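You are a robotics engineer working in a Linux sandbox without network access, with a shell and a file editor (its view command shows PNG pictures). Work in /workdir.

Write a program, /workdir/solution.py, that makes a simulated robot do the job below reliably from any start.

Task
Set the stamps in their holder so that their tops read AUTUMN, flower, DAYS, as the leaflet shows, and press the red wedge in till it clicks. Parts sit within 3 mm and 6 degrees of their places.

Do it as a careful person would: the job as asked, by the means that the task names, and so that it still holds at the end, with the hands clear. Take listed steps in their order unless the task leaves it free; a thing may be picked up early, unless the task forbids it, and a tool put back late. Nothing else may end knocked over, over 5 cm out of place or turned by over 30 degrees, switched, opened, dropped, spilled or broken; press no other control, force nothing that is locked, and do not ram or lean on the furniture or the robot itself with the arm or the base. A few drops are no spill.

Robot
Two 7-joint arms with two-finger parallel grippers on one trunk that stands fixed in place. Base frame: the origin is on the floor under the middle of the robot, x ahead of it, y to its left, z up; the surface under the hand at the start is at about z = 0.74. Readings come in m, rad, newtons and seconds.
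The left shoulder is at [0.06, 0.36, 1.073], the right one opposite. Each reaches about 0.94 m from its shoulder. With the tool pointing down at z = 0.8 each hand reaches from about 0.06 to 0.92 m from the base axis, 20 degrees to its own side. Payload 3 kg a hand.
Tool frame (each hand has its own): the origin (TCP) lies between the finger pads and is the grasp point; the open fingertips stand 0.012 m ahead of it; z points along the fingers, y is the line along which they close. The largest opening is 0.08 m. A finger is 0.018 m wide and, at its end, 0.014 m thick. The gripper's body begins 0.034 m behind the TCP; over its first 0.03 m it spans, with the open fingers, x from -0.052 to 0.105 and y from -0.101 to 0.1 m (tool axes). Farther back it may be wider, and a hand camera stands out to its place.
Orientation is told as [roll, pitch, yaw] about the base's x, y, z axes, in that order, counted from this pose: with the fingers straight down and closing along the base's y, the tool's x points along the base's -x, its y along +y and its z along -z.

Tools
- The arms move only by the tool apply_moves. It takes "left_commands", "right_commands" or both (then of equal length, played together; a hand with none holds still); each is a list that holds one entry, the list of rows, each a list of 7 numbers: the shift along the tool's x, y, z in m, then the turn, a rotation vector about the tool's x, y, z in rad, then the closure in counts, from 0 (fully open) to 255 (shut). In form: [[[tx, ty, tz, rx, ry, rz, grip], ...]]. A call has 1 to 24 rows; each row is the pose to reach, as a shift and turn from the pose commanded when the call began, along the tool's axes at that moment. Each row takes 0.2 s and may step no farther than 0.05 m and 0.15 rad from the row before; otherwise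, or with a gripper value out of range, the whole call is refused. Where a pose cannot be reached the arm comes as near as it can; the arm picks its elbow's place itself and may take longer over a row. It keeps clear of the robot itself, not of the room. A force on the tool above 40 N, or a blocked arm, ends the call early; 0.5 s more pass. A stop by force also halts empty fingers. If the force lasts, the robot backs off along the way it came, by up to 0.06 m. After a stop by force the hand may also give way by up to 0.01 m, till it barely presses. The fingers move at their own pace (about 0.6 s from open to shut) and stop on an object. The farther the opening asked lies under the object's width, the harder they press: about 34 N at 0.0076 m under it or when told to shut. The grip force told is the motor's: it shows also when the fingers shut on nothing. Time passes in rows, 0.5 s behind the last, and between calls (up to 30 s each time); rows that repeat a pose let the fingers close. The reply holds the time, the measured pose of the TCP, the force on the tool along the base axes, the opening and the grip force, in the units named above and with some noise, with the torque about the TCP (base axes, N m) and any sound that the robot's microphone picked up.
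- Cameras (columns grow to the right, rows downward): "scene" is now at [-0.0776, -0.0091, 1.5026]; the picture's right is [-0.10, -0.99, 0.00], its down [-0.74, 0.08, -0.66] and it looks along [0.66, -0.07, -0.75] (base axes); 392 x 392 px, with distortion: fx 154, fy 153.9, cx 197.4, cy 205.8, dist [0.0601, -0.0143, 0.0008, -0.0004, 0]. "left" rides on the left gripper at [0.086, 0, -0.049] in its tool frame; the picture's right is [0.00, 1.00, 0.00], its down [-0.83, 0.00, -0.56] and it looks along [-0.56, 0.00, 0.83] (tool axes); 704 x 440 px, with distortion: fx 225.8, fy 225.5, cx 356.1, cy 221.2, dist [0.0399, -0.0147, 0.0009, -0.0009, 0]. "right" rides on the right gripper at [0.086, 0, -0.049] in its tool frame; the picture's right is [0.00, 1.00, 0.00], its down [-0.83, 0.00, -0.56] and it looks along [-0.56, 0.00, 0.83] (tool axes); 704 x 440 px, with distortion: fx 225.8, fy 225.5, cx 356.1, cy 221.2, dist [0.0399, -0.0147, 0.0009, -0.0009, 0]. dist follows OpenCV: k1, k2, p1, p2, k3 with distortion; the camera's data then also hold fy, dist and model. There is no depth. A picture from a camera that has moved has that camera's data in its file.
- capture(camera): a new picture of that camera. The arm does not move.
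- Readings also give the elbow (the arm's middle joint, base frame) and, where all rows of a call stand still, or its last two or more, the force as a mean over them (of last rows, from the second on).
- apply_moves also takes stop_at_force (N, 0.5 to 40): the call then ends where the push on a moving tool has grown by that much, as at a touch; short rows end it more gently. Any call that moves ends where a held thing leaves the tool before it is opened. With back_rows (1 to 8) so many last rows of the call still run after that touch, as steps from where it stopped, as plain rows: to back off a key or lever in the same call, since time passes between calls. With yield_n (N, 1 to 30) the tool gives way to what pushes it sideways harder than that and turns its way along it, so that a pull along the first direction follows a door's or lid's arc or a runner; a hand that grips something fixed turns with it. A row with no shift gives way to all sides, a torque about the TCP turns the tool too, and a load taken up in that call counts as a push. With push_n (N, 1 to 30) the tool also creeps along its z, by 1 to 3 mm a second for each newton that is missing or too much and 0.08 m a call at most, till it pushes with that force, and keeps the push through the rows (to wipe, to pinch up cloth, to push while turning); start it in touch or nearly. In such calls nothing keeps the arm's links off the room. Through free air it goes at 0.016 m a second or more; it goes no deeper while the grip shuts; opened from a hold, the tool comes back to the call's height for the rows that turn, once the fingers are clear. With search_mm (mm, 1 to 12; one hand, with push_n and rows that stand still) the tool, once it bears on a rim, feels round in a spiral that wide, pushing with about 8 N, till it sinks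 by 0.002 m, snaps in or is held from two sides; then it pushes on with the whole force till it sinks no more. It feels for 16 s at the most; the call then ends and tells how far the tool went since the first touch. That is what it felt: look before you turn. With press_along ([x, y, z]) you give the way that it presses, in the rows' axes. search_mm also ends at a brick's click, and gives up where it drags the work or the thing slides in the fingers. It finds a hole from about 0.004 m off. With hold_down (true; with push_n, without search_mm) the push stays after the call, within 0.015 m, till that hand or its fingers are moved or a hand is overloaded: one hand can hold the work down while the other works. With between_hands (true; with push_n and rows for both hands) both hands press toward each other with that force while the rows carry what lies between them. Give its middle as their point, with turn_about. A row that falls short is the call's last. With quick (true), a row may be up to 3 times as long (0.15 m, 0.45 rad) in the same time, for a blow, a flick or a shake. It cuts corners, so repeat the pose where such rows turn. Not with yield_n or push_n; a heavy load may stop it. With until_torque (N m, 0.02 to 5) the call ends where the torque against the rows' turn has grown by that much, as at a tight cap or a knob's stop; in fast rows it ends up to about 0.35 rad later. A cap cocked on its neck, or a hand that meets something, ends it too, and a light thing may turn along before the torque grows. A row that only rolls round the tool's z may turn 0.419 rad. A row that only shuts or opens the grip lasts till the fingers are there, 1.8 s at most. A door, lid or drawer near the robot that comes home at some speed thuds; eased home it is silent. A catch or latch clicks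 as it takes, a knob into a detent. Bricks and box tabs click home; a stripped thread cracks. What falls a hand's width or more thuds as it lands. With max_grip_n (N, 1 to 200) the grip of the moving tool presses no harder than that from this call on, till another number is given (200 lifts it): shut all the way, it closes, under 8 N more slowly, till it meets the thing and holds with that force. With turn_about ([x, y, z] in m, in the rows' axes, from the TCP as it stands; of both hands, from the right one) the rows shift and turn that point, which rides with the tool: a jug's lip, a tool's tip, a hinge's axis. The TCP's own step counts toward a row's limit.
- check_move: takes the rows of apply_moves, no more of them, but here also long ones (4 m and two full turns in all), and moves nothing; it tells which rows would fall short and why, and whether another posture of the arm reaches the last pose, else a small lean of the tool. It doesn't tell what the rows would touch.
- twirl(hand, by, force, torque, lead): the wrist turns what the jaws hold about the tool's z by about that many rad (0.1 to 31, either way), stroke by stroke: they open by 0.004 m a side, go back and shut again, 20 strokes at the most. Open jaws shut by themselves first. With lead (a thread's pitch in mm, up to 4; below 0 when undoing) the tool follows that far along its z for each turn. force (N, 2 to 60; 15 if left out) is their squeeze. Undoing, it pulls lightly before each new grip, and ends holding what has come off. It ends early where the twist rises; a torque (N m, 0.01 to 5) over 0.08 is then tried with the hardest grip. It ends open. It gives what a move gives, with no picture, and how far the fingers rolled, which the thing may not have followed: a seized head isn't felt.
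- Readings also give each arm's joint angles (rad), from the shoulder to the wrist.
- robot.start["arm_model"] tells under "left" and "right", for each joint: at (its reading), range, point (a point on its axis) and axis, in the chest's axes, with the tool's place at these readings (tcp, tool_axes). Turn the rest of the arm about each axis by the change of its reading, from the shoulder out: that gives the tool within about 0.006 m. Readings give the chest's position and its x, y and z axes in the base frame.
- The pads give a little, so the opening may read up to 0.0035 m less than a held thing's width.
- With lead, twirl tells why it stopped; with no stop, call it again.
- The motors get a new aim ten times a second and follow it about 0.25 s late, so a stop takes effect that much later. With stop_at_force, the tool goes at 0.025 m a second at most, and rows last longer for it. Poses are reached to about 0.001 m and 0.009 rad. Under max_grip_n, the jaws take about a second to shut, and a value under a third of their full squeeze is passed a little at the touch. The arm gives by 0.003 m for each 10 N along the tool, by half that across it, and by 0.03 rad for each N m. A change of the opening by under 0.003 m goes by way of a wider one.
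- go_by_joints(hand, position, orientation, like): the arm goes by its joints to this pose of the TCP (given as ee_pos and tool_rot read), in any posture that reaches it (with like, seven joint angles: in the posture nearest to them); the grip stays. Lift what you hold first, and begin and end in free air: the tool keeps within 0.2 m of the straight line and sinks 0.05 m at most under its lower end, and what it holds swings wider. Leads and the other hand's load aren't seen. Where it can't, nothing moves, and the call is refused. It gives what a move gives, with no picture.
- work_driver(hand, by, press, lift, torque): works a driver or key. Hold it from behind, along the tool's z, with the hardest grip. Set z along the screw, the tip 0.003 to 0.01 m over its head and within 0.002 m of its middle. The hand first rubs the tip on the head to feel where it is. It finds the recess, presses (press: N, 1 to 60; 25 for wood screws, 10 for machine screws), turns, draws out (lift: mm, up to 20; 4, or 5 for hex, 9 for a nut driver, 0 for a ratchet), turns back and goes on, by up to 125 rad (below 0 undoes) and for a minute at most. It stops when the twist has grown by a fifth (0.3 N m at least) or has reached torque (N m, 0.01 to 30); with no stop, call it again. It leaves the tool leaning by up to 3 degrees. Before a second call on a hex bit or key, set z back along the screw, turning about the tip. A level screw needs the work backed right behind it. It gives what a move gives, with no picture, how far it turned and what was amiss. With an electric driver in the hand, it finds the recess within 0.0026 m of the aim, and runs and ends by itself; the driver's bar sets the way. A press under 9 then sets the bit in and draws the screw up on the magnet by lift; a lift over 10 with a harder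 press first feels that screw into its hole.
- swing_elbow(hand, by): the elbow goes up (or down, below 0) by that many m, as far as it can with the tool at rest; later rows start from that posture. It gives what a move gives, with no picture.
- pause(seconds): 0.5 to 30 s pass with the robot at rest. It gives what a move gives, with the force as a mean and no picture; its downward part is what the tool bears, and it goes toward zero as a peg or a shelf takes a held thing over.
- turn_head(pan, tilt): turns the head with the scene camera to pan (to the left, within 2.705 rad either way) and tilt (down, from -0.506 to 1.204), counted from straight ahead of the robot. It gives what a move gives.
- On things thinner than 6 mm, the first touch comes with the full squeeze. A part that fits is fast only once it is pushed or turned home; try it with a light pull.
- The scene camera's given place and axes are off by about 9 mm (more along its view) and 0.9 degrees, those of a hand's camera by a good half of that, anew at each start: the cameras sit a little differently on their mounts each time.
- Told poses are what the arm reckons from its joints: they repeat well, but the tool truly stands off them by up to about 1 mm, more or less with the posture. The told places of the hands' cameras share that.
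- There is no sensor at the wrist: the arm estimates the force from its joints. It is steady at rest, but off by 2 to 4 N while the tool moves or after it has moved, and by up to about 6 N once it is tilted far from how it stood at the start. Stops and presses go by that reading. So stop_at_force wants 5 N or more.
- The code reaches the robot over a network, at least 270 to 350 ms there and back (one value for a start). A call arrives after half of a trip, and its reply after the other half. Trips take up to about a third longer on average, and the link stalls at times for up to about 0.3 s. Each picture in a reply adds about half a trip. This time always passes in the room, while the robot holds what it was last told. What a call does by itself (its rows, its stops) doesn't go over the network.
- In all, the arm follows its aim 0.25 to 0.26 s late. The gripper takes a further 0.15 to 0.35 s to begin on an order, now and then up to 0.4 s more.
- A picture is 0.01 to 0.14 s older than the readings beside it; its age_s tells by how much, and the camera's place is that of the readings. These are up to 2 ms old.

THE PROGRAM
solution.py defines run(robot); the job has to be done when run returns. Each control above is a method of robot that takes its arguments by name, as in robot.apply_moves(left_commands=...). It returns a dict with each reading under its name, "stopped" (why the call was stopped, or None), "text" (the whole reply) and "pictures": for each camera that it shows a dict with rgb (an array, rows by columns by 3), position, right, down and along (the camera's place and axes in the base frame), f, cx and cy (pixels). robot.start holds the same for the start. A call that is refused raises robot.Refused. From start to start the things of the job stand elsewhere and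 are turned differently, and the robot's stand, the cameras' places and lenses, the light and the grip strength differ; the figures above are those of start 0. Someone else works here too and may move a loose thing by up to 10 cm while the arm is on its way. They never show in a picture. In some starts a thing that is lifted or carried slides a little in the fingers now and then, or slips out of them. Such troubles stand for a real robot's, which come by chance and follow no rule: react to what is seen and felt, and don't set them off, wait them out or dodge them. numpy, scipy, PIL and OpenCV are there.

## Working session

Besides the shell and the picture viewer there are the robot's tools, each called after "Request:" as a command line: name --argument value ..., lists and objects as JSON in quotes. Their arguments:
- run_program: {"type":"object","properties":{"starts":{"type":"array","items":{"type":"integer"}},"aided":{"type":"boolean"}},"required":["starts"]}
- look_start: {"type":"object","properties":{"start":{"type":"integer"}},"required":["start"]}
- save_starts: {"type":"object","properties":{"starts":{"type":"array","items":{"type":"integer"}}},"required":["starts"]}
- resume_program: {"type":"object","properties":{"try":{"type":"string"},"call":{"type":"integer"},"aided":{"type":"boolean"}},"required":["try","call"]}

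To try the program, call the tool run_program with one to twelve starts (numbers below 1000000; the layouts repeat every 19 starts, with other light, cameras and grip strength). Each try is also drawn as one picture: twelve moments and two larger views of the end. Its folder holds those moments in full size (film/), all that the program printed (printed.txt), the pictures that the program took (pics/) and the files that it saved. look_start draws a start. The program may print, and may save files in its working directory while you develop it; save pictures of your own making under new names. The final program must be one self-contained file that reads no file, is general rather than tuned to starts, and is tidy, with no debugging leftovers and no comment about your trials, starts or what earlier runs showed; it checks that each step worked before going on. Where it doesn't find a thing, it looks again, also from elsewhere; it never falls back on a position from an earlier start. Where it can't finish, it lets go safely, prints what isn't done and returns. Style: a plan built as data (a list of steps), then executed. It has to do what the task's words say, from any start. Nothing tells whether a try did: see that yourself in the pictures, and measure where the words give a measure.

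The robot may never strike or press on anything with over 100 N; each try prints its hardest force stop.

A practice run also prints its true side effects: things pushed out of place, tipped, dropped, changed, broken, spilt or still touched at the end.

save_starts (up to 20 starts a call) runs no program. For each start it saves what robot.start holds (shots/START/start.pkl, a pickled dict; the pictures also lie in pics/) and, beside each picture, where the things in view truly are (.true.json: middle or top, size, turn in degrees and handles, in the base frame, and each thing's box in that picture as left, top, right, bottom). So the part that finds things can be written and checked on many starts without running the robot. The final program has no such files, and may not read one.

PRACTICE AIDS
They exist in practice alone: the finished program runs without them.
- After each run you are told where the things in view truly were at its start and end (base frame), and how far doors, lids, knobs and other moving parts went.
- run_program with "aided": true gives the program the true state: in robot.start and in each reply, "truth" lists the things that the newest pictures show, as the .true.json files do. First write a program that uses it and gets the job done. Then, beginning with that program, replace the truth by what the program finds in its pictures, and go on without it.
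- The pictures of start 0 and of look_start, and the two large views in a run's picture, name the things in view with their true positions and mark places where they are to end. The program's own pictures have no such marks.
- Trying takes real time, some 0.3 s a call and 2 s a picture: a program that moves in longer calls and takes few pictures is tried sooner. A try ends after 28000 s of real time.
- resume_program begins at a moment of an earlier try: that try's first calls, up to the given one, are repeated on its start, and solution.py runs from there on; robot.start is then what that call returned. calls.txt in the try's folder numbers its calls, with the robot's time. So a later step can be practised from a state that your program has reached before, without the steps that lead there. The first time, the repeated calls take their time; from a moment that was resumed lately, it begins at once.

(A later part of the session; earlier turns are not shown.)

```bash
cd /workdir && cat src/e_job.py
```

```text
# ------------------------------------------------------------------ the job

# Camera poses for the left hand, mirrored for the right: ahead of and beside the board's middle,
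# height, yaw, tilt. The second set looks from elsewhere and takes in the table round the board.
SURVEYS = [[(-0.18, 0.30, 0.99, 0.0, 0.35), (-0.02, 0.30, 0.98, 0.0, 0.1), (-0.03, 0.07, 0.97, 0.0, 0.0),
            (-0.16, 0.08, 0.98, 0.0, 0.6), (-0.02, 0.22, 0.91, -1.57, 0.0), (0.03, 0.16, 0.92, -2.95, 0.0)],
           [(-0.03, 0.43, 0.97, 0.0, 0.2), (-0.24, 0.40, 0.97, 0.0, 0.5), (-0.28, 0.14, 0.97, 0.0, 0.5),
            (-0.10, 0.17, 0.95, 0.0, 0.3), (-0.07, 0.02, 0.93, 0.0, 0.0), (0.04, 0.30, 0.93, -1.57, 0.0),
            (0.02, 0.10, 0.93, -2.6, 0.0)]]
COCKED = 0.002  # a stamp whose top is this far beside the slot's middle leans
TRIES = 40      # looks, transfers and recoveries that may be spent on bringing one part to its place


class Job:
    """The steps of the plan and what they have found out so far."""

    def __init__(self, robot):
        self.robot = robot
        self.catch = Catch()
        self.arms = [Arm(robot, name, self.catch) for name in SIDES]
        self.labels = Labels()
        self.bench = self.planner = self.mounts = None
        self.current = None     # the transfer that is under way
        self.squeezed = False   # whether a cocked part was squeezed since the last transfer
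        self.pressed = False    # whether the wedge was pressed on since the last transfer
        self.unfound = 0        # how many parts the last search didn't turn up
        self.spares_at_risk = False
        self.lookouts = {}      # for each stamp of the row, an arm and a pose from which it was seen

    # Looking.

    def make_way(self, arm=None):
        for other in self.arms:
            if other is not arm and not other.pose.near(other.rest, 0.02, 0.1):
                other.move(*self.planner.route(other, other.pose, other.rest))

    def travel(self, arm, goal):
        self.make_way(arm)
        arm.move(*self.planner.route(arm, arm.pose, goal))

    def views(self, pictures):
        return [View(picture, self.mounts[hand], hidden) for hand, picture, hidden in pictures]

    def look(self, arm):
        views = self.views([arm.picture()])
        self.labels.update(self.bench, views)
        return views[0]

    def look_around(self, part, bearings):
        arm, poses = self.planner.viewpoints(part, bearings)
        pictures = []
        for pose in poses:
            with contextlib.suppress(Mishap):
                self.travel(arm, pose)
                pictures.append(arm.picture())
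        views = self.views(pictures)
        self.labels.update(self.bench, views)
        return views

    def surveys(self):
        """Takes one set of pictures of the bench after the other, and each time yields all so far."""
        pictures, middle = [], self.bench.spot(0, 0, 0)
        for poses in SURVEYS:
            for arm, (ahead, beside, z, yaw, tilt) in itertools.product(self.arms, poses):
                pose = Pose(middle + [ahead, arm.side * beside, z], arm.side * yaw, tilt)
                pose = pose.shifted(-pose.axes @ CAMERA_IN_TOOL)
                if arm.span(pose) < ARM_SPAN - 0.006:
                    with contextlib.suppress(Mishap):
                        arm.set_opening(FULL_OPENING)
                        self.travel(arm, pose)
                        pictures.append(arm.picture())
            yield pictures

    def take_stock(self, views):
        """Finds all the parts anew, those in the row too."""
        bench = self.bench
        bench.reopen_row()
        bench.parts = [part for part in bench.parts if part.name in GLYPHS]
        self.labels.update(bench, views)
        bench.extend_row()
        if bench.missing_wedge():
            find_blocks(bench, views, WEDGE)
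        if bench.missing_stamps():
            find_blocks(bench, views, UNREAD)

    def search(self):
        """Surveys the bench, and if need be again from elsewhere, until every part is accounted for."""
        bench = self.bench
        for pictures in self.surveys():
            views = self.views(pictures)
            self.take_stock(views)
            if not bench.missing():
                break
        if bench.missing() and bench.phantoms:
            bench.phantoms = []
            self.take_stock(views)
        self.unfound = bench.missing()

    def find(self, place):
        """The part to work on for that place. A missing stamp may be one whose label doesn't show."""
        bench = self.bench
        parts = bench.named(place.name) or bench.named(UNREAD) * (place.name != WEDGE)
        return min(parts, key=lambda part: part.distance(place.centre), default=None)

    def inspect(self, part):
        """Looks at a part that shows no label from all sides, to see how it rests and where its foot is."""
        bench, views = self.bench, self.look_around(part, part.block()[2] + np.arange(4) * np.pi / 2)
        if part not in bench.parts:
            return
        bench.forget(part)
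        score, seen = fit_block(bench, views, part.name, part.centre)
        seen = tell_ends(views, seen) if score > 0.27 else None
        if not seen or seen.name == UNREAD and seen.stands and not bench.is_on_holder(seen):
            bench.phantoms.append(part)
        else:
            bench.add(seen)
            bench.inspected.append(seen)

    def track_holder(self, view):
        """Notes where the holder, which has some play in its jig, stands in this picture."""
        score, holder = shift_holder([view], self.bench.holder, 1, 0.003, 0.2 * MM)
        if score > 0.15:
            self.bench.holder = holder

    def sideways_offset(self, view, place):
        """How far the label in that place is seen beside the slot's middle; infinite if it isn't seen."""
        score, seen = self.labels.fit([view], place.name, place.top, heading(place.axes[:, 0]))
        if score < STILL_THERE or not seen.is_at(place, 0.006, 0.1):
            return np.inf
        self.track_holder(view)
        return abs((seen.centre - self.bench.holder.centre) @ place.axes[:, 1])

    def row_views(self, index, taken):
        """Yields the views taken so far, then new ones of that place of the row, which it adds to them."""
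        yield from list(taken)
        for arm, pose in filter(None, map(self.lookouts.get, (min(index + 2, len(ROW) - 1), index))):
            with contextlib.suppress(Mishap):
                self.travel(arm, pose)
                taken.append(self.look(arm))
                yield taken[-1]
        place = self.bench.place(index)
        yield from self.look_around(place, heading(place.axes[:, 0]) + np.array([0, np.pi]))

    def first_flaw(self):
        """The first stamp of the row, if any, that isn't seen straight in its place, and its offset."""
        taken = []
        for index, stamp in enumerate(self.bench.row):
            offset = np.inf
            for view in self.row_views(index, taken):
                offset = min(offset, self.sideways_offset(view, self.bench.place(index)))
                if offset < COCKED:
                    break
            else:
                return stamp, offset
        return None, 0.0

    # Handling.

    def choose(self, part, place):
        """The best transfer that the arm itself confirms it can make."""
        for transfer in itertools.islice(self.planner.transfers(part, place), 20):
            self.make_way(transfer.arm)
            if self.planner.confirm(transfer):
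                return transfer
        self.make_way()
        for arm in self.arms:
            arm.unwind()
        self.bench.forget(part)
        raise Mishap(f"there is no safe way to move the {part.name}")

    def approach(self, part, place):
        """Hovers over the part until a fresh picture bears the chosen transfer out. None if it is gone."""
        transfer = self.choose(part, place)
        for _ in range(3):
            planned, arm = transfer, transfer.arm
            arm.set_opening(transfer.opening)
            self.travel(arm, self.planner.hover(transfer.pick))
            view = self.look(arm)
            if part.name not in GLYPHS and view.shows(part.centre, 0.01, 1.2 * MM):
                if OUTLINES[part.name].fit([view], part)[0] < 0.2:
                    self.bench.forget(part)
            if part not in self.bench.parts:
                return None
            if self.bench.is_in_slot(part):
                self.track_holder(view)
                self.bench.square_to_slot(part)
            transfer = self.choose(part, place)
            if transfer.arm is arm and transfer.pick.near(planned.pick, 0.01, 0.3):
                break
        return transfer

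    def close_on(self, transfer):
        """Goes down to the part and grips it."""
        arm = transfer.arm
        arm.set_opening(transfer.opening)
        self.travel(arm, self.planner.hover(transfer.pick))
        blocked = arm.feel(transfer.pick)
        if not blocked:
            arm.set_opening(0.0)
        held = arm.width + 0.001
        if blocked or abs(held - transfer.width) > (0.005 if transfer.part.name == UNREAD else 0.002):
            self.planner.failed.append(transfer.pick)
            raise Mishap(f"no grip on the {transfer.part.name}")
        transfer.width = held

    def pick(self, transfer):
        self.close_on(transfer)
        transfer.arm.load = transfer.load
        self.bench.forget(transfer.part)

    @staticmethod
    def check_grip(transfer):
        if transfer.arm.width < transfer.width - 0.004:
            raise Mishap(f"the {transfer.part.name} slipped out of the fingers")

    def let_go(self, arm):
        """Opens the fingers a little and lifts them clear."""
        arm.load = np.zeros((0, 3))
        if arm.is_shut:
            arm.set_opening(arm.width + 0.010)
        clear = self.planner.hover(arm.pose.at_height(min(arm.point[2], 0.8)))
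        if clear.point[2] > arm.point[2]:
            arm.move(clear)

    def set_down(self, transfer):
        arm = transfer.arm
        self.look(arm)
        if any(part.distance(transfer.result.centre) < 0.03 for part in self.bench.parts):
            raise Mishap("something has come to stand on the free spot")
        arm.feel(transfer.put.shifted(-OVERSHOOT * UP))
        self.check_grip(transfer)
        if arm.point[2] > transfer.put.point[2] + 0.012:
            self.bench.add(replace(transfer.result, name=UNREAD))
            raise Mishap("something lies on the free spot")
        self.let_go(arm)
        self.bench.add(replace(transfer.result))
        self.look(arm)

    def push_down(self, transfer, seat):
        """Lowers the held part by feel, a second time if it catches. Returns whether it got to its seat."""
        arm, is_wedge, goal = transfer.arm, transfer.part.name == WEDGE, seat
        for _ in range(2):
            arm.feel(goal.at_height(seat.point[2] - OVERSHOOT), force=WEDGE_N if is_wedge else TOUCH_N)
            self.check_grip(transfer)
            if arm.point[2] < seat.point[2] + (0.010 if is_wedge else 0.006) or is_wedge and self.catch.holds:
                return True
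            goal = arm.pose
        return False

    @staticmethod
    def slide(arm, shift):
        """Slides the held stamp along the slot, just clear of its floor, and seats it where it gets to."""
        lifted = arm.pose.shifted(0.0015 * UP)
        arm.feel(lifted, lifted.shifted(shift), step=0.002)
        arm.feel(arm.pose.shifted(-OVERSHOOT * UP))

    def insert(self, transfer):
        """Lowers the part into the slot. A stamp is slid up to its neighbour and seated, the wedge pushed home."""
        arm, is_wedge = transfer.arm, transfer.part.name == WEDGE
        self.track_holder(self.look(arm))
        transfer = transfer.ending_at(self.bench.next_place())
        along, across = transfer.result.axes.T[:2]
        for aside in (0.0, 0.0015, -0.0015):
            entry = transfer.put.shifted(aside * across + (0 if is_wedge else INSERT_GAP) * along)
            arm.move(entry.at_height(arm.pose.point[2]))
            if self.push_down(transfer, entry):
                break
            arm.move(arm.pose.shifted(0.012 * UP))
        else:
            self.planner.failed.append(transfer.put)
            del self.bench.row[-1:]     # it may have been shifted, so it is to be found anew
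            raise Mishap(f"the {transfer.part.name} doesn't go into the slot")
        if not is_wedge:
            self.slide(arm, -(INSERT_GAP + OVERSHOOT) * along)
        self.let_go(arm)
        self.bench.add(transfer.result)
        if not is_wedge:
            self.look(arm)
            self.lookouts[len(self.bench.row)] = arm, arm.pose
        elif not self.catch.holds:
            self.press_home(transfer.result, transfer.result)

    def press_home(self, wedge, place):
        """Presses on the top of the wedge, which stands in its place, with the shut fingers until it is caught."""
        grips = self.planner.grips(place, [1], MILD, self.bench.blocks(wedge))
        if not grips:
            raise Stuck("the fingers can't get at the wedge")
        arm, home = grips[0].arm, replace(grips[0].pick, point=place.top + UP * finger_depth(grips[0].pick.tilt))
        home.point[:2] -= (home.axes @ [FINGER_HALF_WIDTH * -np.sign(home.tilt), 0, TIP_AHEAD])[:2]
        self.bench.inspected, self.pressed = [], True
        for force in PRESSES_N:
            arm.set_opening(0.0)
            self.travel(arm, self.planner.hover(home))
            arm.feel(home.shifted(-OVERSHOOT * UP), force=force)
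            self.let_go(arm)
            if self.catch.holds:
                return
        raise Mishap("the wedge is in the slot but doesn't click")

    def straighten(self, part):
        """Squeezes a part that is cocked in the slot upright and seats it. Pulled, it would lift the holder."""
        upright, across = self.bench.place(0), self.bench.holder.axes[:, 1]
        upright.centre = part.centre - (part.centre - upright.centre) @ across * across
        self.squeezed = True
        for grip in self.planner.grips(upright, [1], MILD, self.bench.blocks(part))[:1]:
            self.current = grip
            grip.arm.set_opening(min(2 * abs((part.corners - upright.centre) @ across).max() + 0.014, FULL_OPENING))
            self.travel(grip.arm, self.planner.hover(grip.pick))
            if not grip.arm.feel(grip.pick):
                grip.arm.set_opening(0.0)
                grip.arm.feel(grip.pick.shifted(-OVERSHOOT * UP))
            self.bench.forget(part)
            self.recover()

    def outer_grip(self, stamp, arms):
        """The best grip of these arms on a stamp at an end of the row that keeps the fingers off its neighbour."""
        self.bench.square_to_slot(stamp)
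        turned = replace(stamp, axes=stamp.axes @ turn(UP, np.pi * (stamp is self.bench.row[0])))
        for grip in self.planner.grips(turned, [1], MILD, self.bench.blocks(stamp)):
            if grip.arm in arms:
                return grip
        raise Mishap(f"the fingers can't get at the {stamp.name}")

    def push_row(self, stamp, distance):
        """Grips a stamp at an end of the row and slides it along, with those in its way. Returns how far it went."""
        went, along = 0.0, self.bench.holder.axes[:, 0]
        try:
            grip = self.current = self.outer_grip(stamp, self.arms)
            grip.arm.set_opening(grip.opening)
            self.travel(grip.arm, self.planner.hover(grip.pick))
            self.track_holder(self.look(grip.arm))
            self.close_on(self.outer_grip(stamp, [grip.arm]))
            start = grip.arm.point
            self.slide(grip.arm, distance * along)
            went = (grip.arm.point - start) @ along
        except (Mishap, self.robot.Refused) as mishap:
            print(f"Trying again: {mishap}")
        self.complete_row()
        return went

    def recover(self):
        """Puts back what is still held, and lifts the open hand clear."""
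        transfer, arm = self.current, self.current.arm
        if len(arm.load) and arm.width > transfer.width - 0.004:
            self.travel(arm, self.planner.hover(transfer.pick))
            arm.feel(transfer.pick.shifted(-OVERSHOOT * UP))
            self.bench.add(transfer.part)
        self.let_go(arm)
        self.current = None
        self.look(arm)

    def advance(self, next_place):
        """Does one thing toward filling the next place: a search, a closer look or a transfer."""
        bench, place = self.bench, next_place()
        wanted = self.find(place)
        if not wanted or bench.missing() > self.unfound:
            self.search()
            if not self.find(next_place()):
                raise Stuck(f"the {next_place().name} can't be found")
            return
        part = self.planner.first_to_move(wanted, place)
        if bench.needs_inspection(part):
            self.inspect(part)
        elif bench.is_cocked(part) and not self.squeezed:
            self.straighten(part)
        elif (part.name == place.name == WEDGE and part.uprightness and not part.leans
              and part.distance(place.centre) < 0.008 and not self.pressed):
            self.press_home(part, place)
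        else:
            self.transfer(part, place if part is wanted else None)

    def transfer(self, part, place):
        """Picks the part up, and puts it in its place if it can go straight there, or else on a free spot."""
        self.bench.inspected, self.squeezed, self.pressed = [], False, False
        self.spares_at_risk |= any(spare.name == part.name for spare in self.bench.spares)
        if part in self.bench.row:
            self.bench.parts.append(self.bench.row.pop())
        transfer = self.current = self.approach(part, place)
        if transfer:
            self.pick(transfer)
            self.travel(transfer.arm, self.planner.hover(transfer.put))
            self.check_grip(transfer)
            into_slot = transfer.result is place and place not in self.bench.spares
            (self.insert if into_slot else self.set_down)(transfer)
            self.current = None

    def work_until(self, done, next_place):
        """Brings parts to the places that `next_place` names, clearing up after any mishap."""
        for _ in range(TRIES):
            if not self.current and done():
                return
            try:
                self.recover() if self.current else self.advance(next_place)
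            except (Mishap, self.robot.Refused) as mishap:
                self.spares_at_risk = True
                print(f"Trying again: {mishap}")
        raise Stuck(f"the {next_place().name} won't go to its place")

    def complete_row(self):
        self.work_until(lambda: self.bench.extend_row() == len(ROW), self.bench.next_place)

    # The steps.

    def find_holder(self):
        holder = spot_holder([View(picture) for picture in self.robot.start["pictures"].values()])
        for pan, tilt in ((0.0, 0.85), (0.4, 0.8), (-0.4, 0.8)):
            if holder is None:
                for arm in self.arms:
                    arm.move(arm.rest.at_height(1.1))
                self.robot.turn_head(pan=pan, tilt=tilt)
                holder = spot_holder([View(self.robot.capture(camera="scene")["pictures"]["scene"])])
        if holder is None:
            raise Stuck("the holder isn't in sight")
        self.bench = Bench(holder)
        self.planner = Planner(self.bench, self.arms)

    def survey_bench(self):
        """Calibrates the hand cameras, measures the holder and finds the parts."""
        bench = self.bench
        for pictures in self.surveys():
            views = [View(picture, hidden=hidden) for _, picture, hidden in pictures]
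            bench.board = bench.holder = measure_holder(views, bench.holder)[1]
            self.mounts = calibrate(self.labels, bench, pictures)
            if self.mounts:
                break
        else:
            raise Stuck("too few stamps are in sight to calibrate the cameras")
        views = self.views(pictures)
        score, holder = measure_holder(views, bench.holder)
        if score < 0.25:
            raise Stuck("the holder isn't where it was seen, with its mark at the right")
        bench.board = bench.holder = holder
        self.take_stock(views)
        bench.spares = [replace(part) for part in bench.parts if part.name in GLYPHS and part.name not in ROW]

    def set_stamp(self, index):
        """Brings the stamp of that number to the holder, until a picture shows it in its place."""
        self.work_until(lambda: self.bench.extend_row() > index, self.bench.next_place)

    def close_up_row(self):
        """Each stamp pushes the one before it home. This does so for the last, if it is seen to stand apart."""
        for _ in range(2):
            *_, neighbour, last = self.bench.row
            if last.distance(neighbour.centre) > STAMP_SIZE[0] + ROW_PLAY / 2:
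                self.push_row(last, -INSERT_GAP)

    def centre_row(self):
        """The row is packed against one end of the slot. This shares its play out between both ends."""
        to_go = ROW_PLAY / 2
        for _ in range(3):
            if to_go > ROW_PLAY / 4:
                to_go -= self.push_row(self.bench.row[0], to_go)

    def check_row(self):
        """Reads the whole row once more before it is locked, and sets right what doesn't stand true."""
        bench = self.bench
        for _ in range(5):
            stamp, offset = self.first_flaw()
            if not stamp:
                return
            print(f"Trying again: the {stamp.name} isn't seen straight in its place")
            bench.reopen_row()
            bench.forget(stamp)
            if np.isfinite(offset):
                with contextlib.suppress(Mishap):
                    self.straighten(stamp)
            self.complete_row()
        raise Stuck("the row doesn't come straight")

    def lock_row(self):
        bench = self.bench
        self.catch.holds = False
        self.work_until(lambda: bench.extend_row() == len(ROW) and self.catch.holds, bench.next_place)
        bench.parts = [part for part in bench.parts if part.name != WEDGE]
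        bench.row.append(bench.next_place())

    def mind_spares(self):
        """After a mishap, looks whether the spare stamps still stand as they did, and puts them back if not."""
        for home in self.bench.spares if self.spares_at_risk else []:
            self.look_around(home, [np.pi])
            self.work_until(lambda: any(part.is_at(home, 0.02, 0.3) for part in self.bench.named(home.name)),
                            lambda: home)

    def clear_hands(self):
        if self.current:
            self.recover()
        self.make_way()


@dataclass
class Step:
    title: str
    action: Callable
    arguments: tuple = ()


PLAN = [Step("find the holder", Job.find_holder),
        Step("survey the bench", Job.survey_bench),
        *[Step(f"set stamp {index + 1}, {name}", Job.set_stamp, (index,)) for index, name in enumerate(ROW)],
        Step("close the row up", Job.close_up_row),
        Step("centre the row in the slot", Job.centre_row),
        Step("check the row", Job.check_row),
        Step("press the wedge in till it clicks", Job.lock_row),
        Step("see that the spare stamps stand as before", Job.mind_spares),
        Step("take the hands clear", Job.clear_hands)]


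def run(robot):
    job, troubles = Job(robot), (Stuck, Mishap, robot.Refused)
    for number, step in enumerate(PLAN):
        try:
            step.action(job, *step.arguments)
        except troubles as trouble:
            print(f"Stopped: {trouble}. Not done: {'; '.join(left.title for left in PLAN[number:])}.")
            if job.planner:
                with contextlib.suppress(*troubles):
                    job.clear_hands()
            return
    print("The stamps are set and the wedge has clicked.")
```

Request:
run_program --starts '[130,131,132,133,134,135]'

```text
start 130: the program ran to its end; ended at 579 s after 337 calls; force stops 0; side effects: none; picture: runs/038_start130/film.png
truly, at the start (base frame, m): letter a stamp middle [0.636, 0.326, 0.776], turned -102.0 degrees; letter a stamp middle [0.484, 0.117, 0.776], turned 0.0 degrees; letter d stamp middle [0.61, 0.371, 0.776], turned 151.0 degrees; letter m stamp middle [0.759, 0.182, 0.776], turned -37.0 degrees; letter n stamp middle [0.565, 0.109, 0.776], turned -30.0 degrees; letter s stamp middle [0.575, -0.231, 0.776], turned 128.0 degrees; letter t stamp middle [0.674, -0.288, 0.776], turned -95.0 degrees; letter u stamp middle [0.531, -0.22, 0.776], turned 34.0 degrees; letter u stamp middle [0.707, -0.247, 0.776], turned -152.0 degrees; letter y stamp middle [0.56, 0.036, 0.776], turned 144.0 degrees; flower stamp middle [0.6, 0.064, 0.776], turned 121.0 degrees; locking wedge middle [0.775, -0.102, 0.776], turned 70.0 degrees; letter e stamp middle [0.585, 0.29, 0.776], turned -98.0 degrees; letter o stamp middle [0.53, 0.18, 0.776], turned -104.0 degrees; cloth middle [0.624, 0.533, 0.746], its own corners [[0.486, 0.635, 0.743], [0.485, 0.428, 0.745], [0.775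, 0.453, 0.741], [0.761, 0.592, 0.741]], 59% lying open; letter r stamp middle [0.64, -0.12, 0.776], turned -81.0 degrees
truly, at the end (base frame, m): letter a stamp middle [0.704, 0.127, 0.78], turned -90.0 degrees; letter a stamp middle [0.705, -0.017, 0.78], turned -90.0 degrees; letter d stamp middle [0.705, 0.001, 0.78], turned -90.0 degrees; letter m stamp middle [0.705, 0.055, 0.78], turned -90.0 degrees; letter n stamp middle [0.704, 0.037, 0.78], turned -90.0 degrees; letter s stamp middle [0.704, -0.053, 0.78], turned -90.0 degrees; letter t stamp middle [0.704, 0.091, 0.78], turned -90.0 degrees; letter u stamp middle [0.704, 0.073, 0.78], turned -90.0 degrees; letter u stamp middle [0.705, 0.109, 0.78], turned -90.0 degrees; letter y stamp middle [0.704, -0.035, 0.78], turned -90.0 degrees; flower stamp middle [0.704, 0.019, 0.78], turned 90.0 degrees; locking wedge middle [0.705, -0.069, 0.783], turned 91.0 degrees; cloth middle [0.624, 0.533, 0.746], its own corners [[0.486, 0.635, 0.743], [0.485, 0.428, 0.745], [0.775, 0.453, 0.741], [0.761, 0.592, 0.741]], 59% lying open; letter e stamp middle [0.585, 0.29, 0.776], turned -98.0 degrees; letter o stamp middle [0.53, 0.18, 0.776], turned -104.0 degrees
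The stamps are set and the wedge has clicked.

start 131: the program ran to its end; ended at 625 s after 351 calls; force stops 0; side effects: none; picture: runs/038_start131/film.png
truly, at the start (base frame, m): letter a stamp middle [0.544, 0.222, 0.776], turned -72.0 degrees; letter a stamp middle [0.545, -0.024, 0.776], turned 32.0 degrees; letter d stamp middle [0.468, 0.022, 0.776], turned 99.0 degrees; letter m stamp middle [0.639, 0.032, 0.776], turned 68.0 degrees; letter n stamp middle [0.493, 0.199, 0.776], turned -17.0 degrees; letter s stamp middle [0.486, -0.262, 0.776], turned 116.0 degrees; letter t stamp middle [0.543, -0.299, 0.776], turned 94.0 degrees; letter u stamp middle [0.735, -0.212, 0.776], turned -170.0 degrees; letter u stamp middle [0.601, -0.379, 0.758], turned -109.0 degrees; letter y stamp middle [0.613, -0.105, 0.776], turned -146.0 degrees; flower stamp middle [0.492, -0.152, 0.776], turned -118.0 degrees; locking wedge middle [0.562, -0.096, 0.776], turned -120.0 degrees; letter e stamp middle [0.585, 0.24, 0.776], turned -98.0 degrees; letter r stamp middle [0.64, -0.17, 0.776], turned -81.0 degrees; letter o stamp middle [0.53, 0.13, 0.776], turned -104.0 degrees; stamp holder middle [0.705, -0.02, 0.768], turned -90.0 degrees
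truly, at the end (base frame, m): letter a stamp middle [0.706, 0.077, 0.78], turned -90.0 degrees; letter a stamp middle [0.706, -0.067, 0.78], turned -90.0 degrees; letter d stamp middle [0.705, -0.049, 0.78], turned -90.0 degrees; letter m stamp middle [0.705, 0.005, 0.78], turned -90.0 degrees; letter n stamp middle [0.705, -0.013, 0.78], turned -90.0 degrees; letter s stamp middle [0.705, -0.104, 0.78], turned -90.0 degrees; letter t stamp middle [0.705, 0.041, 0.78], turned -90.0 degrees; letter u stamp middle [0.705, 0.059, 0.78], turned -90.0 degrees; letter u stamp middle [0.705, 0.023, 0.78], turned -90.0 degrees; letter y stamp middle [0.706, -0.086, 0.78], turned -90.0 degrees; flower stamp middle [0.705, -0.031, 0.78], turned -90.0 degrees; locking wedge middle [0.705, -0.119, 0.783], turned -90.0 degrees; cloth middle [0.624, 0.483, 0.746], its own corners [[0.486, 0.585, 0.743], [0.485, 0.378, 0.745], [0.775, 0.403, 0.741], [0.761, 0.542, 0.741]], 59% lying open; letter e stamp middle [0.585, 0.24, 0.776], turned -98.0 degrees
The stamps are set and the wedge has clicked.

start 132: the program ran to its end; ended at 898 s after 460 calls; force stops 0; side effects: none; picture: runs/038_start132/film.png
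truly, at the start (base frame, m): letter a stamp middle [0.809, 0.286, 0.776], turned -15.0 degrees; letter a stamp middle [0.856, 0.05, 0.776], turned -17.0 degrees; letter d stamp middle [0.65, -0.057, 0.776], turned -178.0 degrees; letter m stamp middle [0.684, -0.035, 0.776], turned -159.0 degrees; letter n stamp middle [0.688, 0.325, 0.776], turned -89.0 degrees; letter s stamp middle [0.605, 0.06, 0.776], turned 43.0 degrees; letter t stamp middle [0.594, -0.007, 0.776], turned 159.0 degrees; letter u stamp middle [0.765, -0.206, 0.776], turned 81.0 degrees; letter u stamp middle [0.672, 0.055, 0.776], turned 46.0 degrees; letter y stamp middle [0.608, -0.059, 0.776], turned -2.0 degrees; flower stamp middle [0.688, -0.382, 0.749], turned 134.0 degrees; locking wedge middle [0.786, -0.277, 0.776], turned -38.0 degrees; letter e stamp middle [0.685, 0.29, 0.776], turned -98.0 degrees; letter o stamp middle [0.63, 0.18, 0.776], turned -104.0 degrees; cloth middle [0.724, 0.533, 0.746], its own corners [[0.586, 0.636, 0.743], [0.585, 0.428, 0.745], [0.875, 0.453, 0.741], [0.861, 0.592, 0.741]], 59% lying open; letter r stamp middle [0.74, -0.12, 0.776], turned -81.0 degrees
truly, at the end (base frame, m): letter a stamp middle [0.805, -0.018, 0.78], turned -90.0 degrees; letter a stamp middle [0.804, 0.126, 0.78], turned -90.0 degrees; letter d stamp middle [0.805, 0.0, 0.78], turned -90.0 degrees; letter m stamp middle [0.805, 0.054, 0.78], turned -90.0 degrees; letter n stamp middle [0.805, 0.036, 0.78], turned -90.0 degrees; letter s stamp middle [0.805, -0.054, 0.78], turned -90.0 degrees; letter t stamp middle [0.805, 0.09, 0.78], turned -90.0 degrees; letter u stamp middle [0.805, 0.072, 0.78], turned -90.0 degrees; letter u stamp middle [0.804, 0.108, 0.78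], turned -90.0 degrees; letter y stamp middle [0.805, -0.036, 0.78], turned -90.0 degrees; flower stamp middle [0.805, 0.018, 0.78], turned -90.0 degrees; locking wedge middle [0.805, -0.07, 0.783], turned 90.0 degrees
Trying again: stopped in row 18 (right hand): the held thing left the tool; the commanded pose is now the measured one
Trying again: stopped in row 15 (left hand): the held thing left the tool; the commanded pose is now the measured one
Trying again: stopped in row 11 (right hand): the held thing left the tool; the commanded pose is now the measured one
The stamps are set and the wedge has clicked.

start 133: the program ran to its end; ended at 770 s after 423 calls; force stops 0; side effects: none; picture: runs/038_start133/film.png
truly, at the start (base frame, m): letter a stamp middle [0.78, 0.281, 0.776], turned 69.0 degrees; letter a stamp middle [0.565, 0.006, 0.776], turned 122.0 degrees; letter d stamp middle [0.468, -0.113, 0.749], turned 81.0 degrees; letter m stamp middle [0.771, 0.242, 0.776], turned 151.0 degrees; letter n stamp middle [0.826, -0.112, 0.776], turned 147.0 degrees; letter s stamp middle [0.785, -0.232, 0.776], turned -163.0 degrees; letter t stamp middle [0.612, -0.09, 0.776], turned -39.0 degrees; letter u stamp middle [0.844, -0.043, 0.776], turned 74.0 degrees; letter u stamp middle [0.785, -0.286, 0.776], turned -60.0 degrees; letter y stamp middle [0.818, -0.19, 0.776], turned 89.0 degrees; flower stamp middle [0.745, -0.389, 0.749], turned 80.0 degrees; locking wedge middle [0.663, -0.075, 0.776], turned -121.0 degrees; letter e stamp middle [0.635, 0.24, 0.776], turned -98.0 degrees; letter o stamp middle [0.58, 0.13, 0.776], turned -104.0 degrees; letter r stamp middle [0.69, -0.17, 0.776], turned -81.0 degrees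; cloth middle [0.674, 0.483, 0.746], its own corners [[0.536, 0.586, 0.743], [0.535, 0.378, 0.745], [0.825, 0.403, 0.741], [0.811, 0.542, 0.741]], 59% lying open
truly, at the end (base frame, m): letter a stamp middle [0.755, 0.077, 0.78], turned -90.0 degrees; letter a stamp middle [0.755, -0.067, 0.78], turned -90.0 degrees; letter d stamp middle [0.755, -0.049, 0.78], turned -90.0 degrees; letter m stamp middle [0.755, 0.005, 0.78], turned -90.0 degrees; letter n stamp middle [0.755, -0.013, 0.78], turned -90.0 degrees; letter s stamp middle [0.754, -0.104, 0.78], turned -90.0 degrees; letter t stamp middle [0.755, 0.041, 0.78], turned -90.0 degrees; letter u stamp middle [0.754, 0.059, 0.78], turned -90.0 degrees; letter u stamp middle [0.754, 0.023, 0.78], turned -90.0 degrees; letter y stamp middle [0.754, -0.086, 0.78], turned -90.0 degrees; flower stamp middle [0.755, -0.031, 0.78], turned 90.0 degrees; locking wedge middle [0.755, -0.119, 0.783], turned -90.0 degrees; cloth middle [0.674, 0.483, 0.746], its own corners [[0.536, 0.586, 0.743], [0.535, 0.378, 0.745], [0.825, 0.403, 0.741], [0.811, 0.542, 0.741]], 59% lying open; letter e stamp middle [0.635, 0.24, 0.776], turned -98.0 degrees
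The stamps are set and the wedge has clicked.

start 134: the program ran to its end; ended at 664 s after 372 calls; force stops 0; side effects: none; picture: runs/038_start134/film.png
truly, at the start (base frame, m): letter a stamp middle [0.557, 0.215, 0.776], turned 126.0 degrees; letter a stamp middle [0.814, -0.061, 0.776], turned -74.0 degrees; letter d stamp middle [0.671, 0.064, 0.776], turned -177.0 degrees; letter m stamp middle [0.644, -0.031, 0.776], turned -147.0 degrees; letter n stamp middle [0.696, -0.078, 0.776], turned -42.0 degrees; letter s stamp middle [0.823, 0.007, 0.776], turned 144.0 degrees; letter t stamp middle [0.794, -0.299, 0.776], turned 117.0 degrees; letter u stamp middle [0.653, -0.248, 0.776], turned 28.0 degrees; letter u stamp middle [0.533, -0.252, 0.776], turned 26.0 degrees; letter y stamp middle [0.555, -0.081, 0.776], turned -9.0 degrees; flower stamp middle [0.676, -0.357, 0.776], turned 115.0 degrees; locking wedge middle [0.586, 0.012, 0.776], turned 68.0 degrees; letter e stamp middle [0.635, 0.24, 0.776], turned -98.0 degrees; letter o stamp middle [0.58, 0.13, 0.776], turned -104.0 degrees; letter r stamp middle [0.69, -0.17, 0.776], turned -81.0 degrees; stamp holder middle [0.755, -0.02, 0.768], turned -90.0 degrees
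truly, at the end (base frame, m): letter a stamp middle [0.755, -0.067, 0.78], turned -90.0 degrees; letter a stamp middle [0.754, 0.077, 0.78], turned -90.0 degrees; letter d stamp middle [0.755, -0.049, 0.78], turned -90.0 degrees; letter m stamp middle [0.754, 0.005, 0.78], turned -90.0 degrees; letter n stamp middle [0.755, -0.013, 0.78], turned -90.0 degrees; letter s stamp middle [0.754, -0.103, 0.78], turned -90.0 degrees; letter t stamp middle [0.754, 0.041, 0.78], turned -90.0 degrees; letter u stamp middle [0.754, 0.059, 0.78], turned -90.0 degrees; letter u stamp middle [0.754, 0.023, 0.78], turned -90.0 degrees; letter y stamp middle [0.754, -0.085, 0.78], turned -90.0 degrees; flower stamp middle [0.755, -0.031, 0.78], turned 90.0 degrees; locking wedge middle [0.755, -0.119, 0.783], turned 91.0 degrees; cloth middle [0.674, 0.483, 0.746], its own corners [[0.536, 0.586, 0.743], [0.535, 0.378, 0.745], [0.825, 0.403, 0.741], [0.811, 0.542, 0.741]], 59% lying open; letter e stamp middle [0.635, 0.24, 0.776], turned -98.0 degrees
The stamps are set and the wedge has clicked.

start 135: the program ran to its end; ended at 703 s after 417 calls; force stops 0; side effects: none; picture: runs/038_start135/film.png
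truly, at the start (base frame, m): letter a stamp middle [0.613, 0.168, 0.776], turned 71.0 degrees; letter a stamp middle [0.644, 0.034, 0.776], turned 30.0 degrees; letter d stamp middle [0.614, 0.342, 0.776], turned -27.0 degrees; letter m stamp middle [0.561, 0.186, 0.776], turned -95.0 degrees; letter n stamp middle [0.685, 0.33, 0.776], turned -141.0 degrees; letter s stamp middle [0.597, -0.041, 0.776], turned -22.0 degrees; letter t stamp middle [0.63, -0.251, 0.751], turned 173.0 degrees; letter u stamp middle [0.505, 0.14, 0.776], turned 38.0 degrees; letter u stamp middle [0.537, -0.042, 0.776], turned 114.0 degrees; letter y stamp middle [0.58, 0.036, 0.776], turned -8.0 degrees; flower stamp middle [0.769, 0.106, 0.776], turned -63.0 degrees; locking wedge middle [0.446, -0.023, 0.758], turned 152.0 degrees; letter e stamp middle [0.585, 0.39, 0.776], turned -98.0 degrees; letter o stamp middle [0.53, 0.28, 0.776], turned -104.0 degrees; letter r stamp middle [0.64, -0.02, 0.776], turned -81.0 degrees; stamp holder middle [0.705, 0.13, 0.768], turned -90.0 degrees
truly, at the end (base frame, m): letter a stamp middle [0.705, 0.082, 0.78], turned -90.0 degrees; letter a stamp middle [0.705, 0.226, 0.78], turned -90.0 degrees; letter d stamp middle [0.705, 0.1, 0.78], turned -90.0 degrees; letter m stamp middle [0.705, 0.154, 0.78], turned -90.0 degrees; letter n stamp middle [0.705, 0.136, 0.78], turned -90.0 degrees; letter s stamp middle [0.705, 0.046, 0.78], turned -90.0 degrees; letter t stamp middle [0.705, 0.19, 0.78], turned -90.0 degrees; letter u stamp middle [0.705, 0.208, 0.78], turned -90.0 degrees; letter u stamp middle [0.705, 0.172, 0.78], turned -90.0 degrees; letter y stamp middle [0.705, 0.064, 0.78], turned -90.0 degrees; flower stamp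 middle [0.705, 0.118, 0.78], turned -90.0 degrees; locking wedge middle [0.705, 0.03, 0.783], turned 90.0 degrees; letter e stamp middle [0.585, 0.39, 0.776], turned -98.0 degrees; letter o stamp middle [0.53, 0.28, 0.776], turned -104.0 degrees; cloth middle [0.624, 0.633, 0.746], its own corners [[0.486, 0.735, 0.743], [0.485, 0.528, 0.745], [0.775, 0.553, 0.741], [0.762, 0.691, 0.741]], 59% lying open
Trying again: the A doesn't go into the slot
The stamps are set and the wedge has clicked.
```

View /workdir/runs/038_start135/film.png

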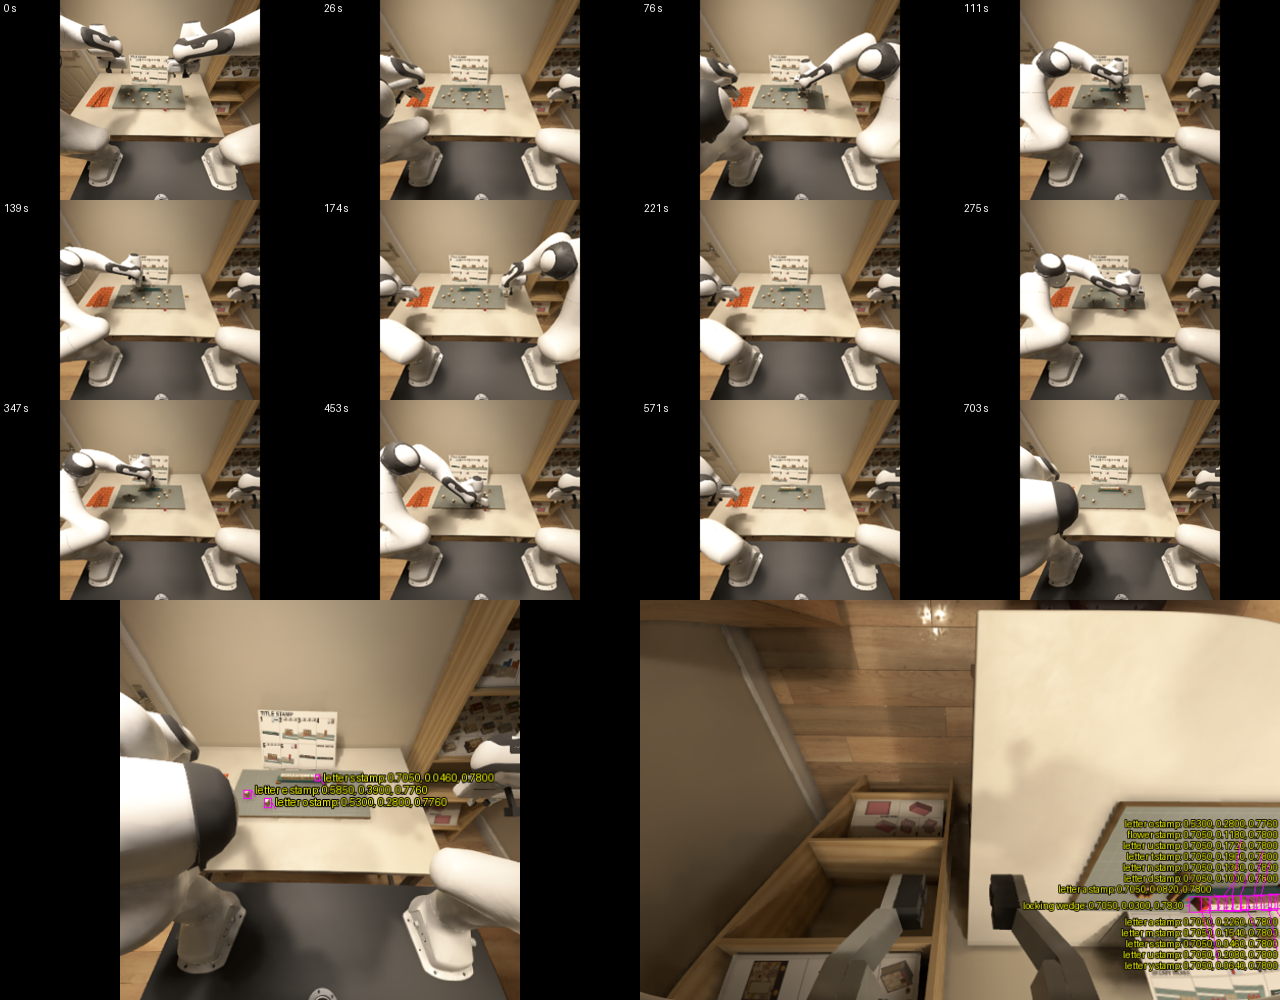

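```bash
cd /workdir && cat src/c_arm.py
```

```text
# ------------------------------------------------------------------ the arms

SIDES = {"left": 1, "right": -1}
TOOL_DOWN = np.diag([-1.0, 1.0, -1.0])
FULL_OPENING = 0.08
TOUCH_N, WEDGE_N = 7, 14
PRESSES_N = [14, 25]                    # one after the other on top of the wedge, until it clicks
OVERSHOOT = 0.014                       # how far beyond an expected touch a feeling move aims
FELL_SHORT = "the arm fell short"
CAMERA_IN_TOOL = np.array([0.086, 0.0, -0.049])
TIP_AHEAD, FINGER_HALF_WIDTH = 0.012, 0.009
UPPER_ARM, FOREARM, ARM_FOLDED, ARM_SPAN = 0.327, 0.393, 0.21, 0.719
WRIST_BEHIND, WRIST_ASIDE, FOREARM_KINK = 0.207, 0.088, 0.21
REST_POSTURE = [-0.34, -0.63, -0.12, 2.86, -0.08, 0.92, -0.39]
# The underside of the hand as (half its width along tool y, outline in tool x and z).
HAND_SHELL = [(0.102, [(-0.032, -0.09), (-0.028, -0.05), (-0.02, -0.034), (0.02, -0.034), (0.028, -0.05),
                       (0.032, -0.09)]),
              (0.050, [(-0.054, -0.085), (-0.054, -0.046), (-0.032, -0.046)]),
              (0.066, [(0.03, -0.07), (0.094, -0.048), (0.102, -0.054), (0.113, -0.073)])]


def shell_points():
    rows = []
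    for half_width, outline in HAND_SHELL:
        for a, b in zip(outline, outline[1:]):
            for x, z in np.linspace(a, b, int(np.hypot(*np.subtract(a, b)) / 0.012) + 2):
                rows += [(x, y, z) for y in np.linspace(-half_width, half_width, int(half_width / 0.006))]
    return np.unique(np.round(rows, 4), axis=0)


SHELL_POINTS = shell_points()
FINGER_GRID = grid((-1, 1), (-FINGER_HALF_WIDTH, 0, FINGER_HALF_WIDTH), (0, 0.5, 1), np.linspace(TIP_AHEAD, -0.034, 8))


def finger_points(opening):
    """Points on one finger and then the other, in the tool's frame. They thicken toward the hand."""
    side, x, across, z = FINGER_GRID.T
    return np.column_stack([x, side * (opening / 2 + across * (0.014 + 0.26 * (TIP_AHEAD - z))), z])


@dataclass
class Pose:
    """A pose of the TCP in which the fingers close along a level line. Tilt is about that line."""
    point: np.ndarray
    yaw: float
    tilt: float

    @property
    def axes(self):
        cy, sy, ct, st = np.cos(self.yaw), np.sin(self.yaw), np.cos(self.tilt), np.sin(self.tilt)
        return np.array([[-cy * ct, -sy, -cy * st], [-sy * ct, cy, -sy * st], [st, 0.0, -ct]])

    def shifted(self, shift):
        return replace(self, point=self.point + shift)

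    def at_height(self, z):
        return replace(self, point=np.r_[self.point[:2], z])

    def toward(self, other, share):
        return Pose(self.point + share * (other.point - self.point), self.yaw + share * (other.yaw - self.yaw),
                    self.tilt + share * (other.tilt - self.tilt))

    def near(self, other, distance, angle):
        return (np.linalg.norm(other.point - self.point) < distance
                and max(abs(other.yaw - self.yaw), abs(other.tilt - self.tilt)) < angle)

    def to_base(self, points):
        return self.point + points @ self.axes.T


class Catch:
    """The wedge's catch, known by its sounds: it snaps as it takes, and pops if it lets go again."""

    def __init__(self):
        self.holds = False

    def listen(self, reply):
        heard = str(reply.get("heard"))
        self.holds = "pop" not in heard and (self.holds or "snap" in heard or "click" in heard)


class Arm:
    """Moves one arm through poses given in the base frame."""

    def __init__(self, robot, name, catch):
        self.robot, self.name, self.side, self.catch = robot, name, SIDES[name], catch
        self.shoulder = np.array(robot.start["chest position"]) + [0.06, 0.36 * self.side, 0.0]
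        self.rest = Pose(np.array([0.35, 0.5 * self.side, 1.0]), 0.0, 0.0)
        self.load = np.zeros((0, 3))        # the corners of what it carries, in the tool's frame
        self.read(robot.start)
        self.grip = round(255 * max(1 - self.width / FULL_OPENING, 0))
        self.aim_point, self.aim_axes, self.yaw = self.point, self.axes, 0.0
        self.yaw = self.pose.yaw

    def read(self, reply):
        self.point = np.array(reply[f"{self.name}_ee_pos"])
        self.axes = Rotation.from_euler("xyz", reply[f"{self.name}_tool_rot"]).as_matrix() @ TOOL_DOWN
        self.width = reply[f"{self.name}_width"]
        self.catch.listen(reply)

    @property
    def pose(self):
        """The pose last commanded, its yaw counted on from the one before."""
        yaw = self.yaw + wrap(heading(self.aim_axes[:, 1]) - np.pi / 2 - self.yaw)
        return Pose(self.aim_point, yaw, np.arctan2(self.aim_axes[2, 0], -self.aim_axes[2, 2]))

    @property
    def is_shut(self):
        return self.grip == 255

    # Where the arm gets to, and what room it takes.

    def easiest_yaw(self, point):
        return heading(point - self.shoulder) - self.side * np.pi / 4

    def pose_for(self, point, yaw, tilt):
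        """That pose with its yaw counted so that it lies within the last joint's range."""
        return Pose(point, self.easiest_yaw(point) + wrap(yaw - self.easiest_yaw(point)), tilt)

    def wrist(self, pose):
        """The middle of the wrist and the elbow, with the elbow up."""
        along = pose.axes[:, 2]
        wrist = behind = pose.point - WRIST_BEHIND * along
        for _ in range(2):
            span = np.linalg.norm(wrist - self.shoulder)
            out = (wrist - self.shoulder) / span
            ahead = min(max((span ** 2 + UPPER_ARM ** 2 - FOREARM ** 2) / (2 * span), -UPPER_ARM), UPPER_ARM)
            elbow = self.shoulder + ahead * out + np.sqrt(UPPER_ARM ** 2 - ahead ** 2) * (UP - out[2] * out)
            aside = behind - elbow - (behind - elbow) @ along * along
            wrist = behind - WRIST_ASIDE * aside / np.linalg.norm(aside)
        return wrist, elbow

    def span(self, pose):
        return np.linalg.norm(self.wrist(pose)[0] - self.shoulder)

    def bend(self, pose):
        """How much more steeply the fingers point down than the forearm. Below 0 the wrist flips over."""
        forearm = np.subtract(*self.wrist(pose))
        out = unit(forearm * [1, 1, 0])
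        slope = np.arctan2(-forearm[2], forearm @ out) + FOREARM_KINK
        return -pose.axes[:, 2] @ (np.sin(slope) * out + np.cos(slope) * UP)

    def strain(self, pose):
        """A cost that grows toward the arm's limits and is infinite past them."""
        span, twist = self.span(pose), abs(pose.yaw - self.easiest_yaw(pose.point))
        if not ARM_FOLDED < span < ARM_SPAN - 0.001 or twist > 2.35 or (bend := self.bend(pose)) < 0:
            return np.inf
        excesses = ((0.27 - span) / 0.04, (span - 0.66) / 0.04, (span - 0.71) / 0.005,
                    (twist - 1.7) / 0.5, (0.3 - bend) / 0.2)
        return sum(max(excess, 0) ** 2 for excess in excesses)

    def eased(self, pose, span, bend):
        """That pose, straightened up and drawn in as far as it takes to keep to this bend and span."""
        while abs(pose.tilt) > 0.04 and self.bend(pose) < bend:
            pose = replace(pose, tilt=pose.tilt - 0.04 * np.sign(pose.tilt))
        return pose.shifted(unit((self.shoulder - pose.point) * [1, 1, 0]) * max(self.span(pose) - span, 0))

    def body(self, pose):
        """The hand and the wrist as balls: their middles and radii."""
        wrist, elbow = self.wrist(pose)
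        points = [pose.to_base(SHELL_POINTS), pose.to_base(np.outer([-0.12, -0.17, -0.22, -0.26], UP)),
                  wrist + np.outer([0.0, 0.2, 0.4], elbow - wrist)]
        return np.vstack(points), np.repeat([0.002, 0.055, 0.075], [len(group) for group in points])

    # Moving.

    def rows(self, poses):
        rows, before = [], np.zeros(3)
        for pose in poses:
            short = Rotation.from_matrix(self.aim_axes.T @ pose.axes).as_rotvec()
            before = min(short, short - 2 * np.pi * unit(short), key=lambda way: np.linalg.norm(way - before))
            rows.append(np.r_[self.aim_axes.T @ (pose.point - self.aim_point), before])
        lead_in = np.linspace(0, 1, min(int(np.linalg.norm(rows[0][3:]) / 0.148), 4) + 2)[1:-1]
        return [[*map(float, row), self.grip] for row in [*np.outer(lead_in, rows[0]), *rows]]

    def follow(self, poses, step=0.044, **options):
        """Goes through the poses in short rows. Returns why it was stopped, or None."""
        path = []
        for a, b in zip([self.pose, *poses], poses):
            count = max(np.linalg.norm(b.point - a.point) / step, np.hypot(b.yaw - a.yaw, b.tilt - a.tilt) / 0.135, 1)
            path += [a.toward(b, share) for share in np.linspace(0, 1, int(np.ceil(count)) + 1)[1:]]
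        for first in range(0, len(path), 20):
            rows = path[first:first + 20]
            reply = self.robot.apply_moves(**{f"{self.name}_commands": [self.rows(rows)]}, **options)
            self.read(reply)
            goal = rows[-1]
            stopped = reply["stopped"] or (FELL_SHORT if any("out of reach" in key for key in reply) else None)
            # In free air the aim is drawn toward the reading; a stop makes the reading the aim.
            astray = not options and np.linalg.norm(goal.point - self.point) > 0.004
            trust = 1.0 if stopped or astray else 0.0 if options else 0.3
            self.aim_point = goal.point + trust * (self.point - goal.point)
            self.aim_axes = goal.axes @ Rotation.from_rotvec(
                trust * Rotation.from_matrix(goal.axes.T @ self.axes).as_rotvec()).as_matrix()
            self.yaw = goal.yaw
            if stopped:
                return stopped
        return None

    def move(self, *poses):
        """A move through free air, which has to arrive."""
        stopped = self.follow(poses)
        if stopped == FELL_SHORT:
            self.unwind()
        if stopped or np.linalg.norm(self.point - poses[-1].point) > 0.012:
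            raise Mishap(stopped or FELL_SHORT)

    def unwind(self):
        """Lifts the hand and goes to rest by the joints, which frees an arm that has run into their ends."""
        for _ in range(8):
            if self.point[2] < 0.97:
                self.follow([self.eased(self.pose.shifted(0.04 * UP), 0.7, -1)])
        self.read(self.robot.go_by_joints(hand=self.name, position=self.rest.point.tolist(),
                                          orientation=[0.0, 0.0, 0.0], like=REST_POSTURE))
        self.aim_point, self.aim_axes, self.yaw = self.point, self.axes, 0.0

    def feel(self, *poses, force=TOUCH_N, step=0.005):
        """A slow move that ends at a touch and doesn't press on. Returns whether it ended early."""
        stopped = self.follow(poses, step=step, stop_at_force=force)
        if np.linalg.norm(self.aim_point - self.point) > 0.002:
            self.follow([replace(self.pose, point=self.point)])
        return stopped is not None

    def set_opening(self, width):
        grip = round(255 * (1 - width / FULL_OPENING))
        if grip != self.grip:
            self.grip = grip
            self.follow([self.pose])

    def can_follow(self, poses):
        """Asks the robot whether the arm gets through these poses from where it is."""
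        reply = self.robot.check_move(**{f"{self.name}_commands": [self.rows(poses)]})
        return not any("would fall short" in key and value for key, value in reply.items())

    def picture(self):
        """A picture from the hand, with the bodies that block its sight."""
        bodies = [*np.split(finger_points(self.width), 2), self.load]
        hidden = [self.point + body @ self.axes.T for body in bodies if len(body)]
        return self.name, self.robot.capture(camera=self.name)["pictures"][self.name], hidden
```

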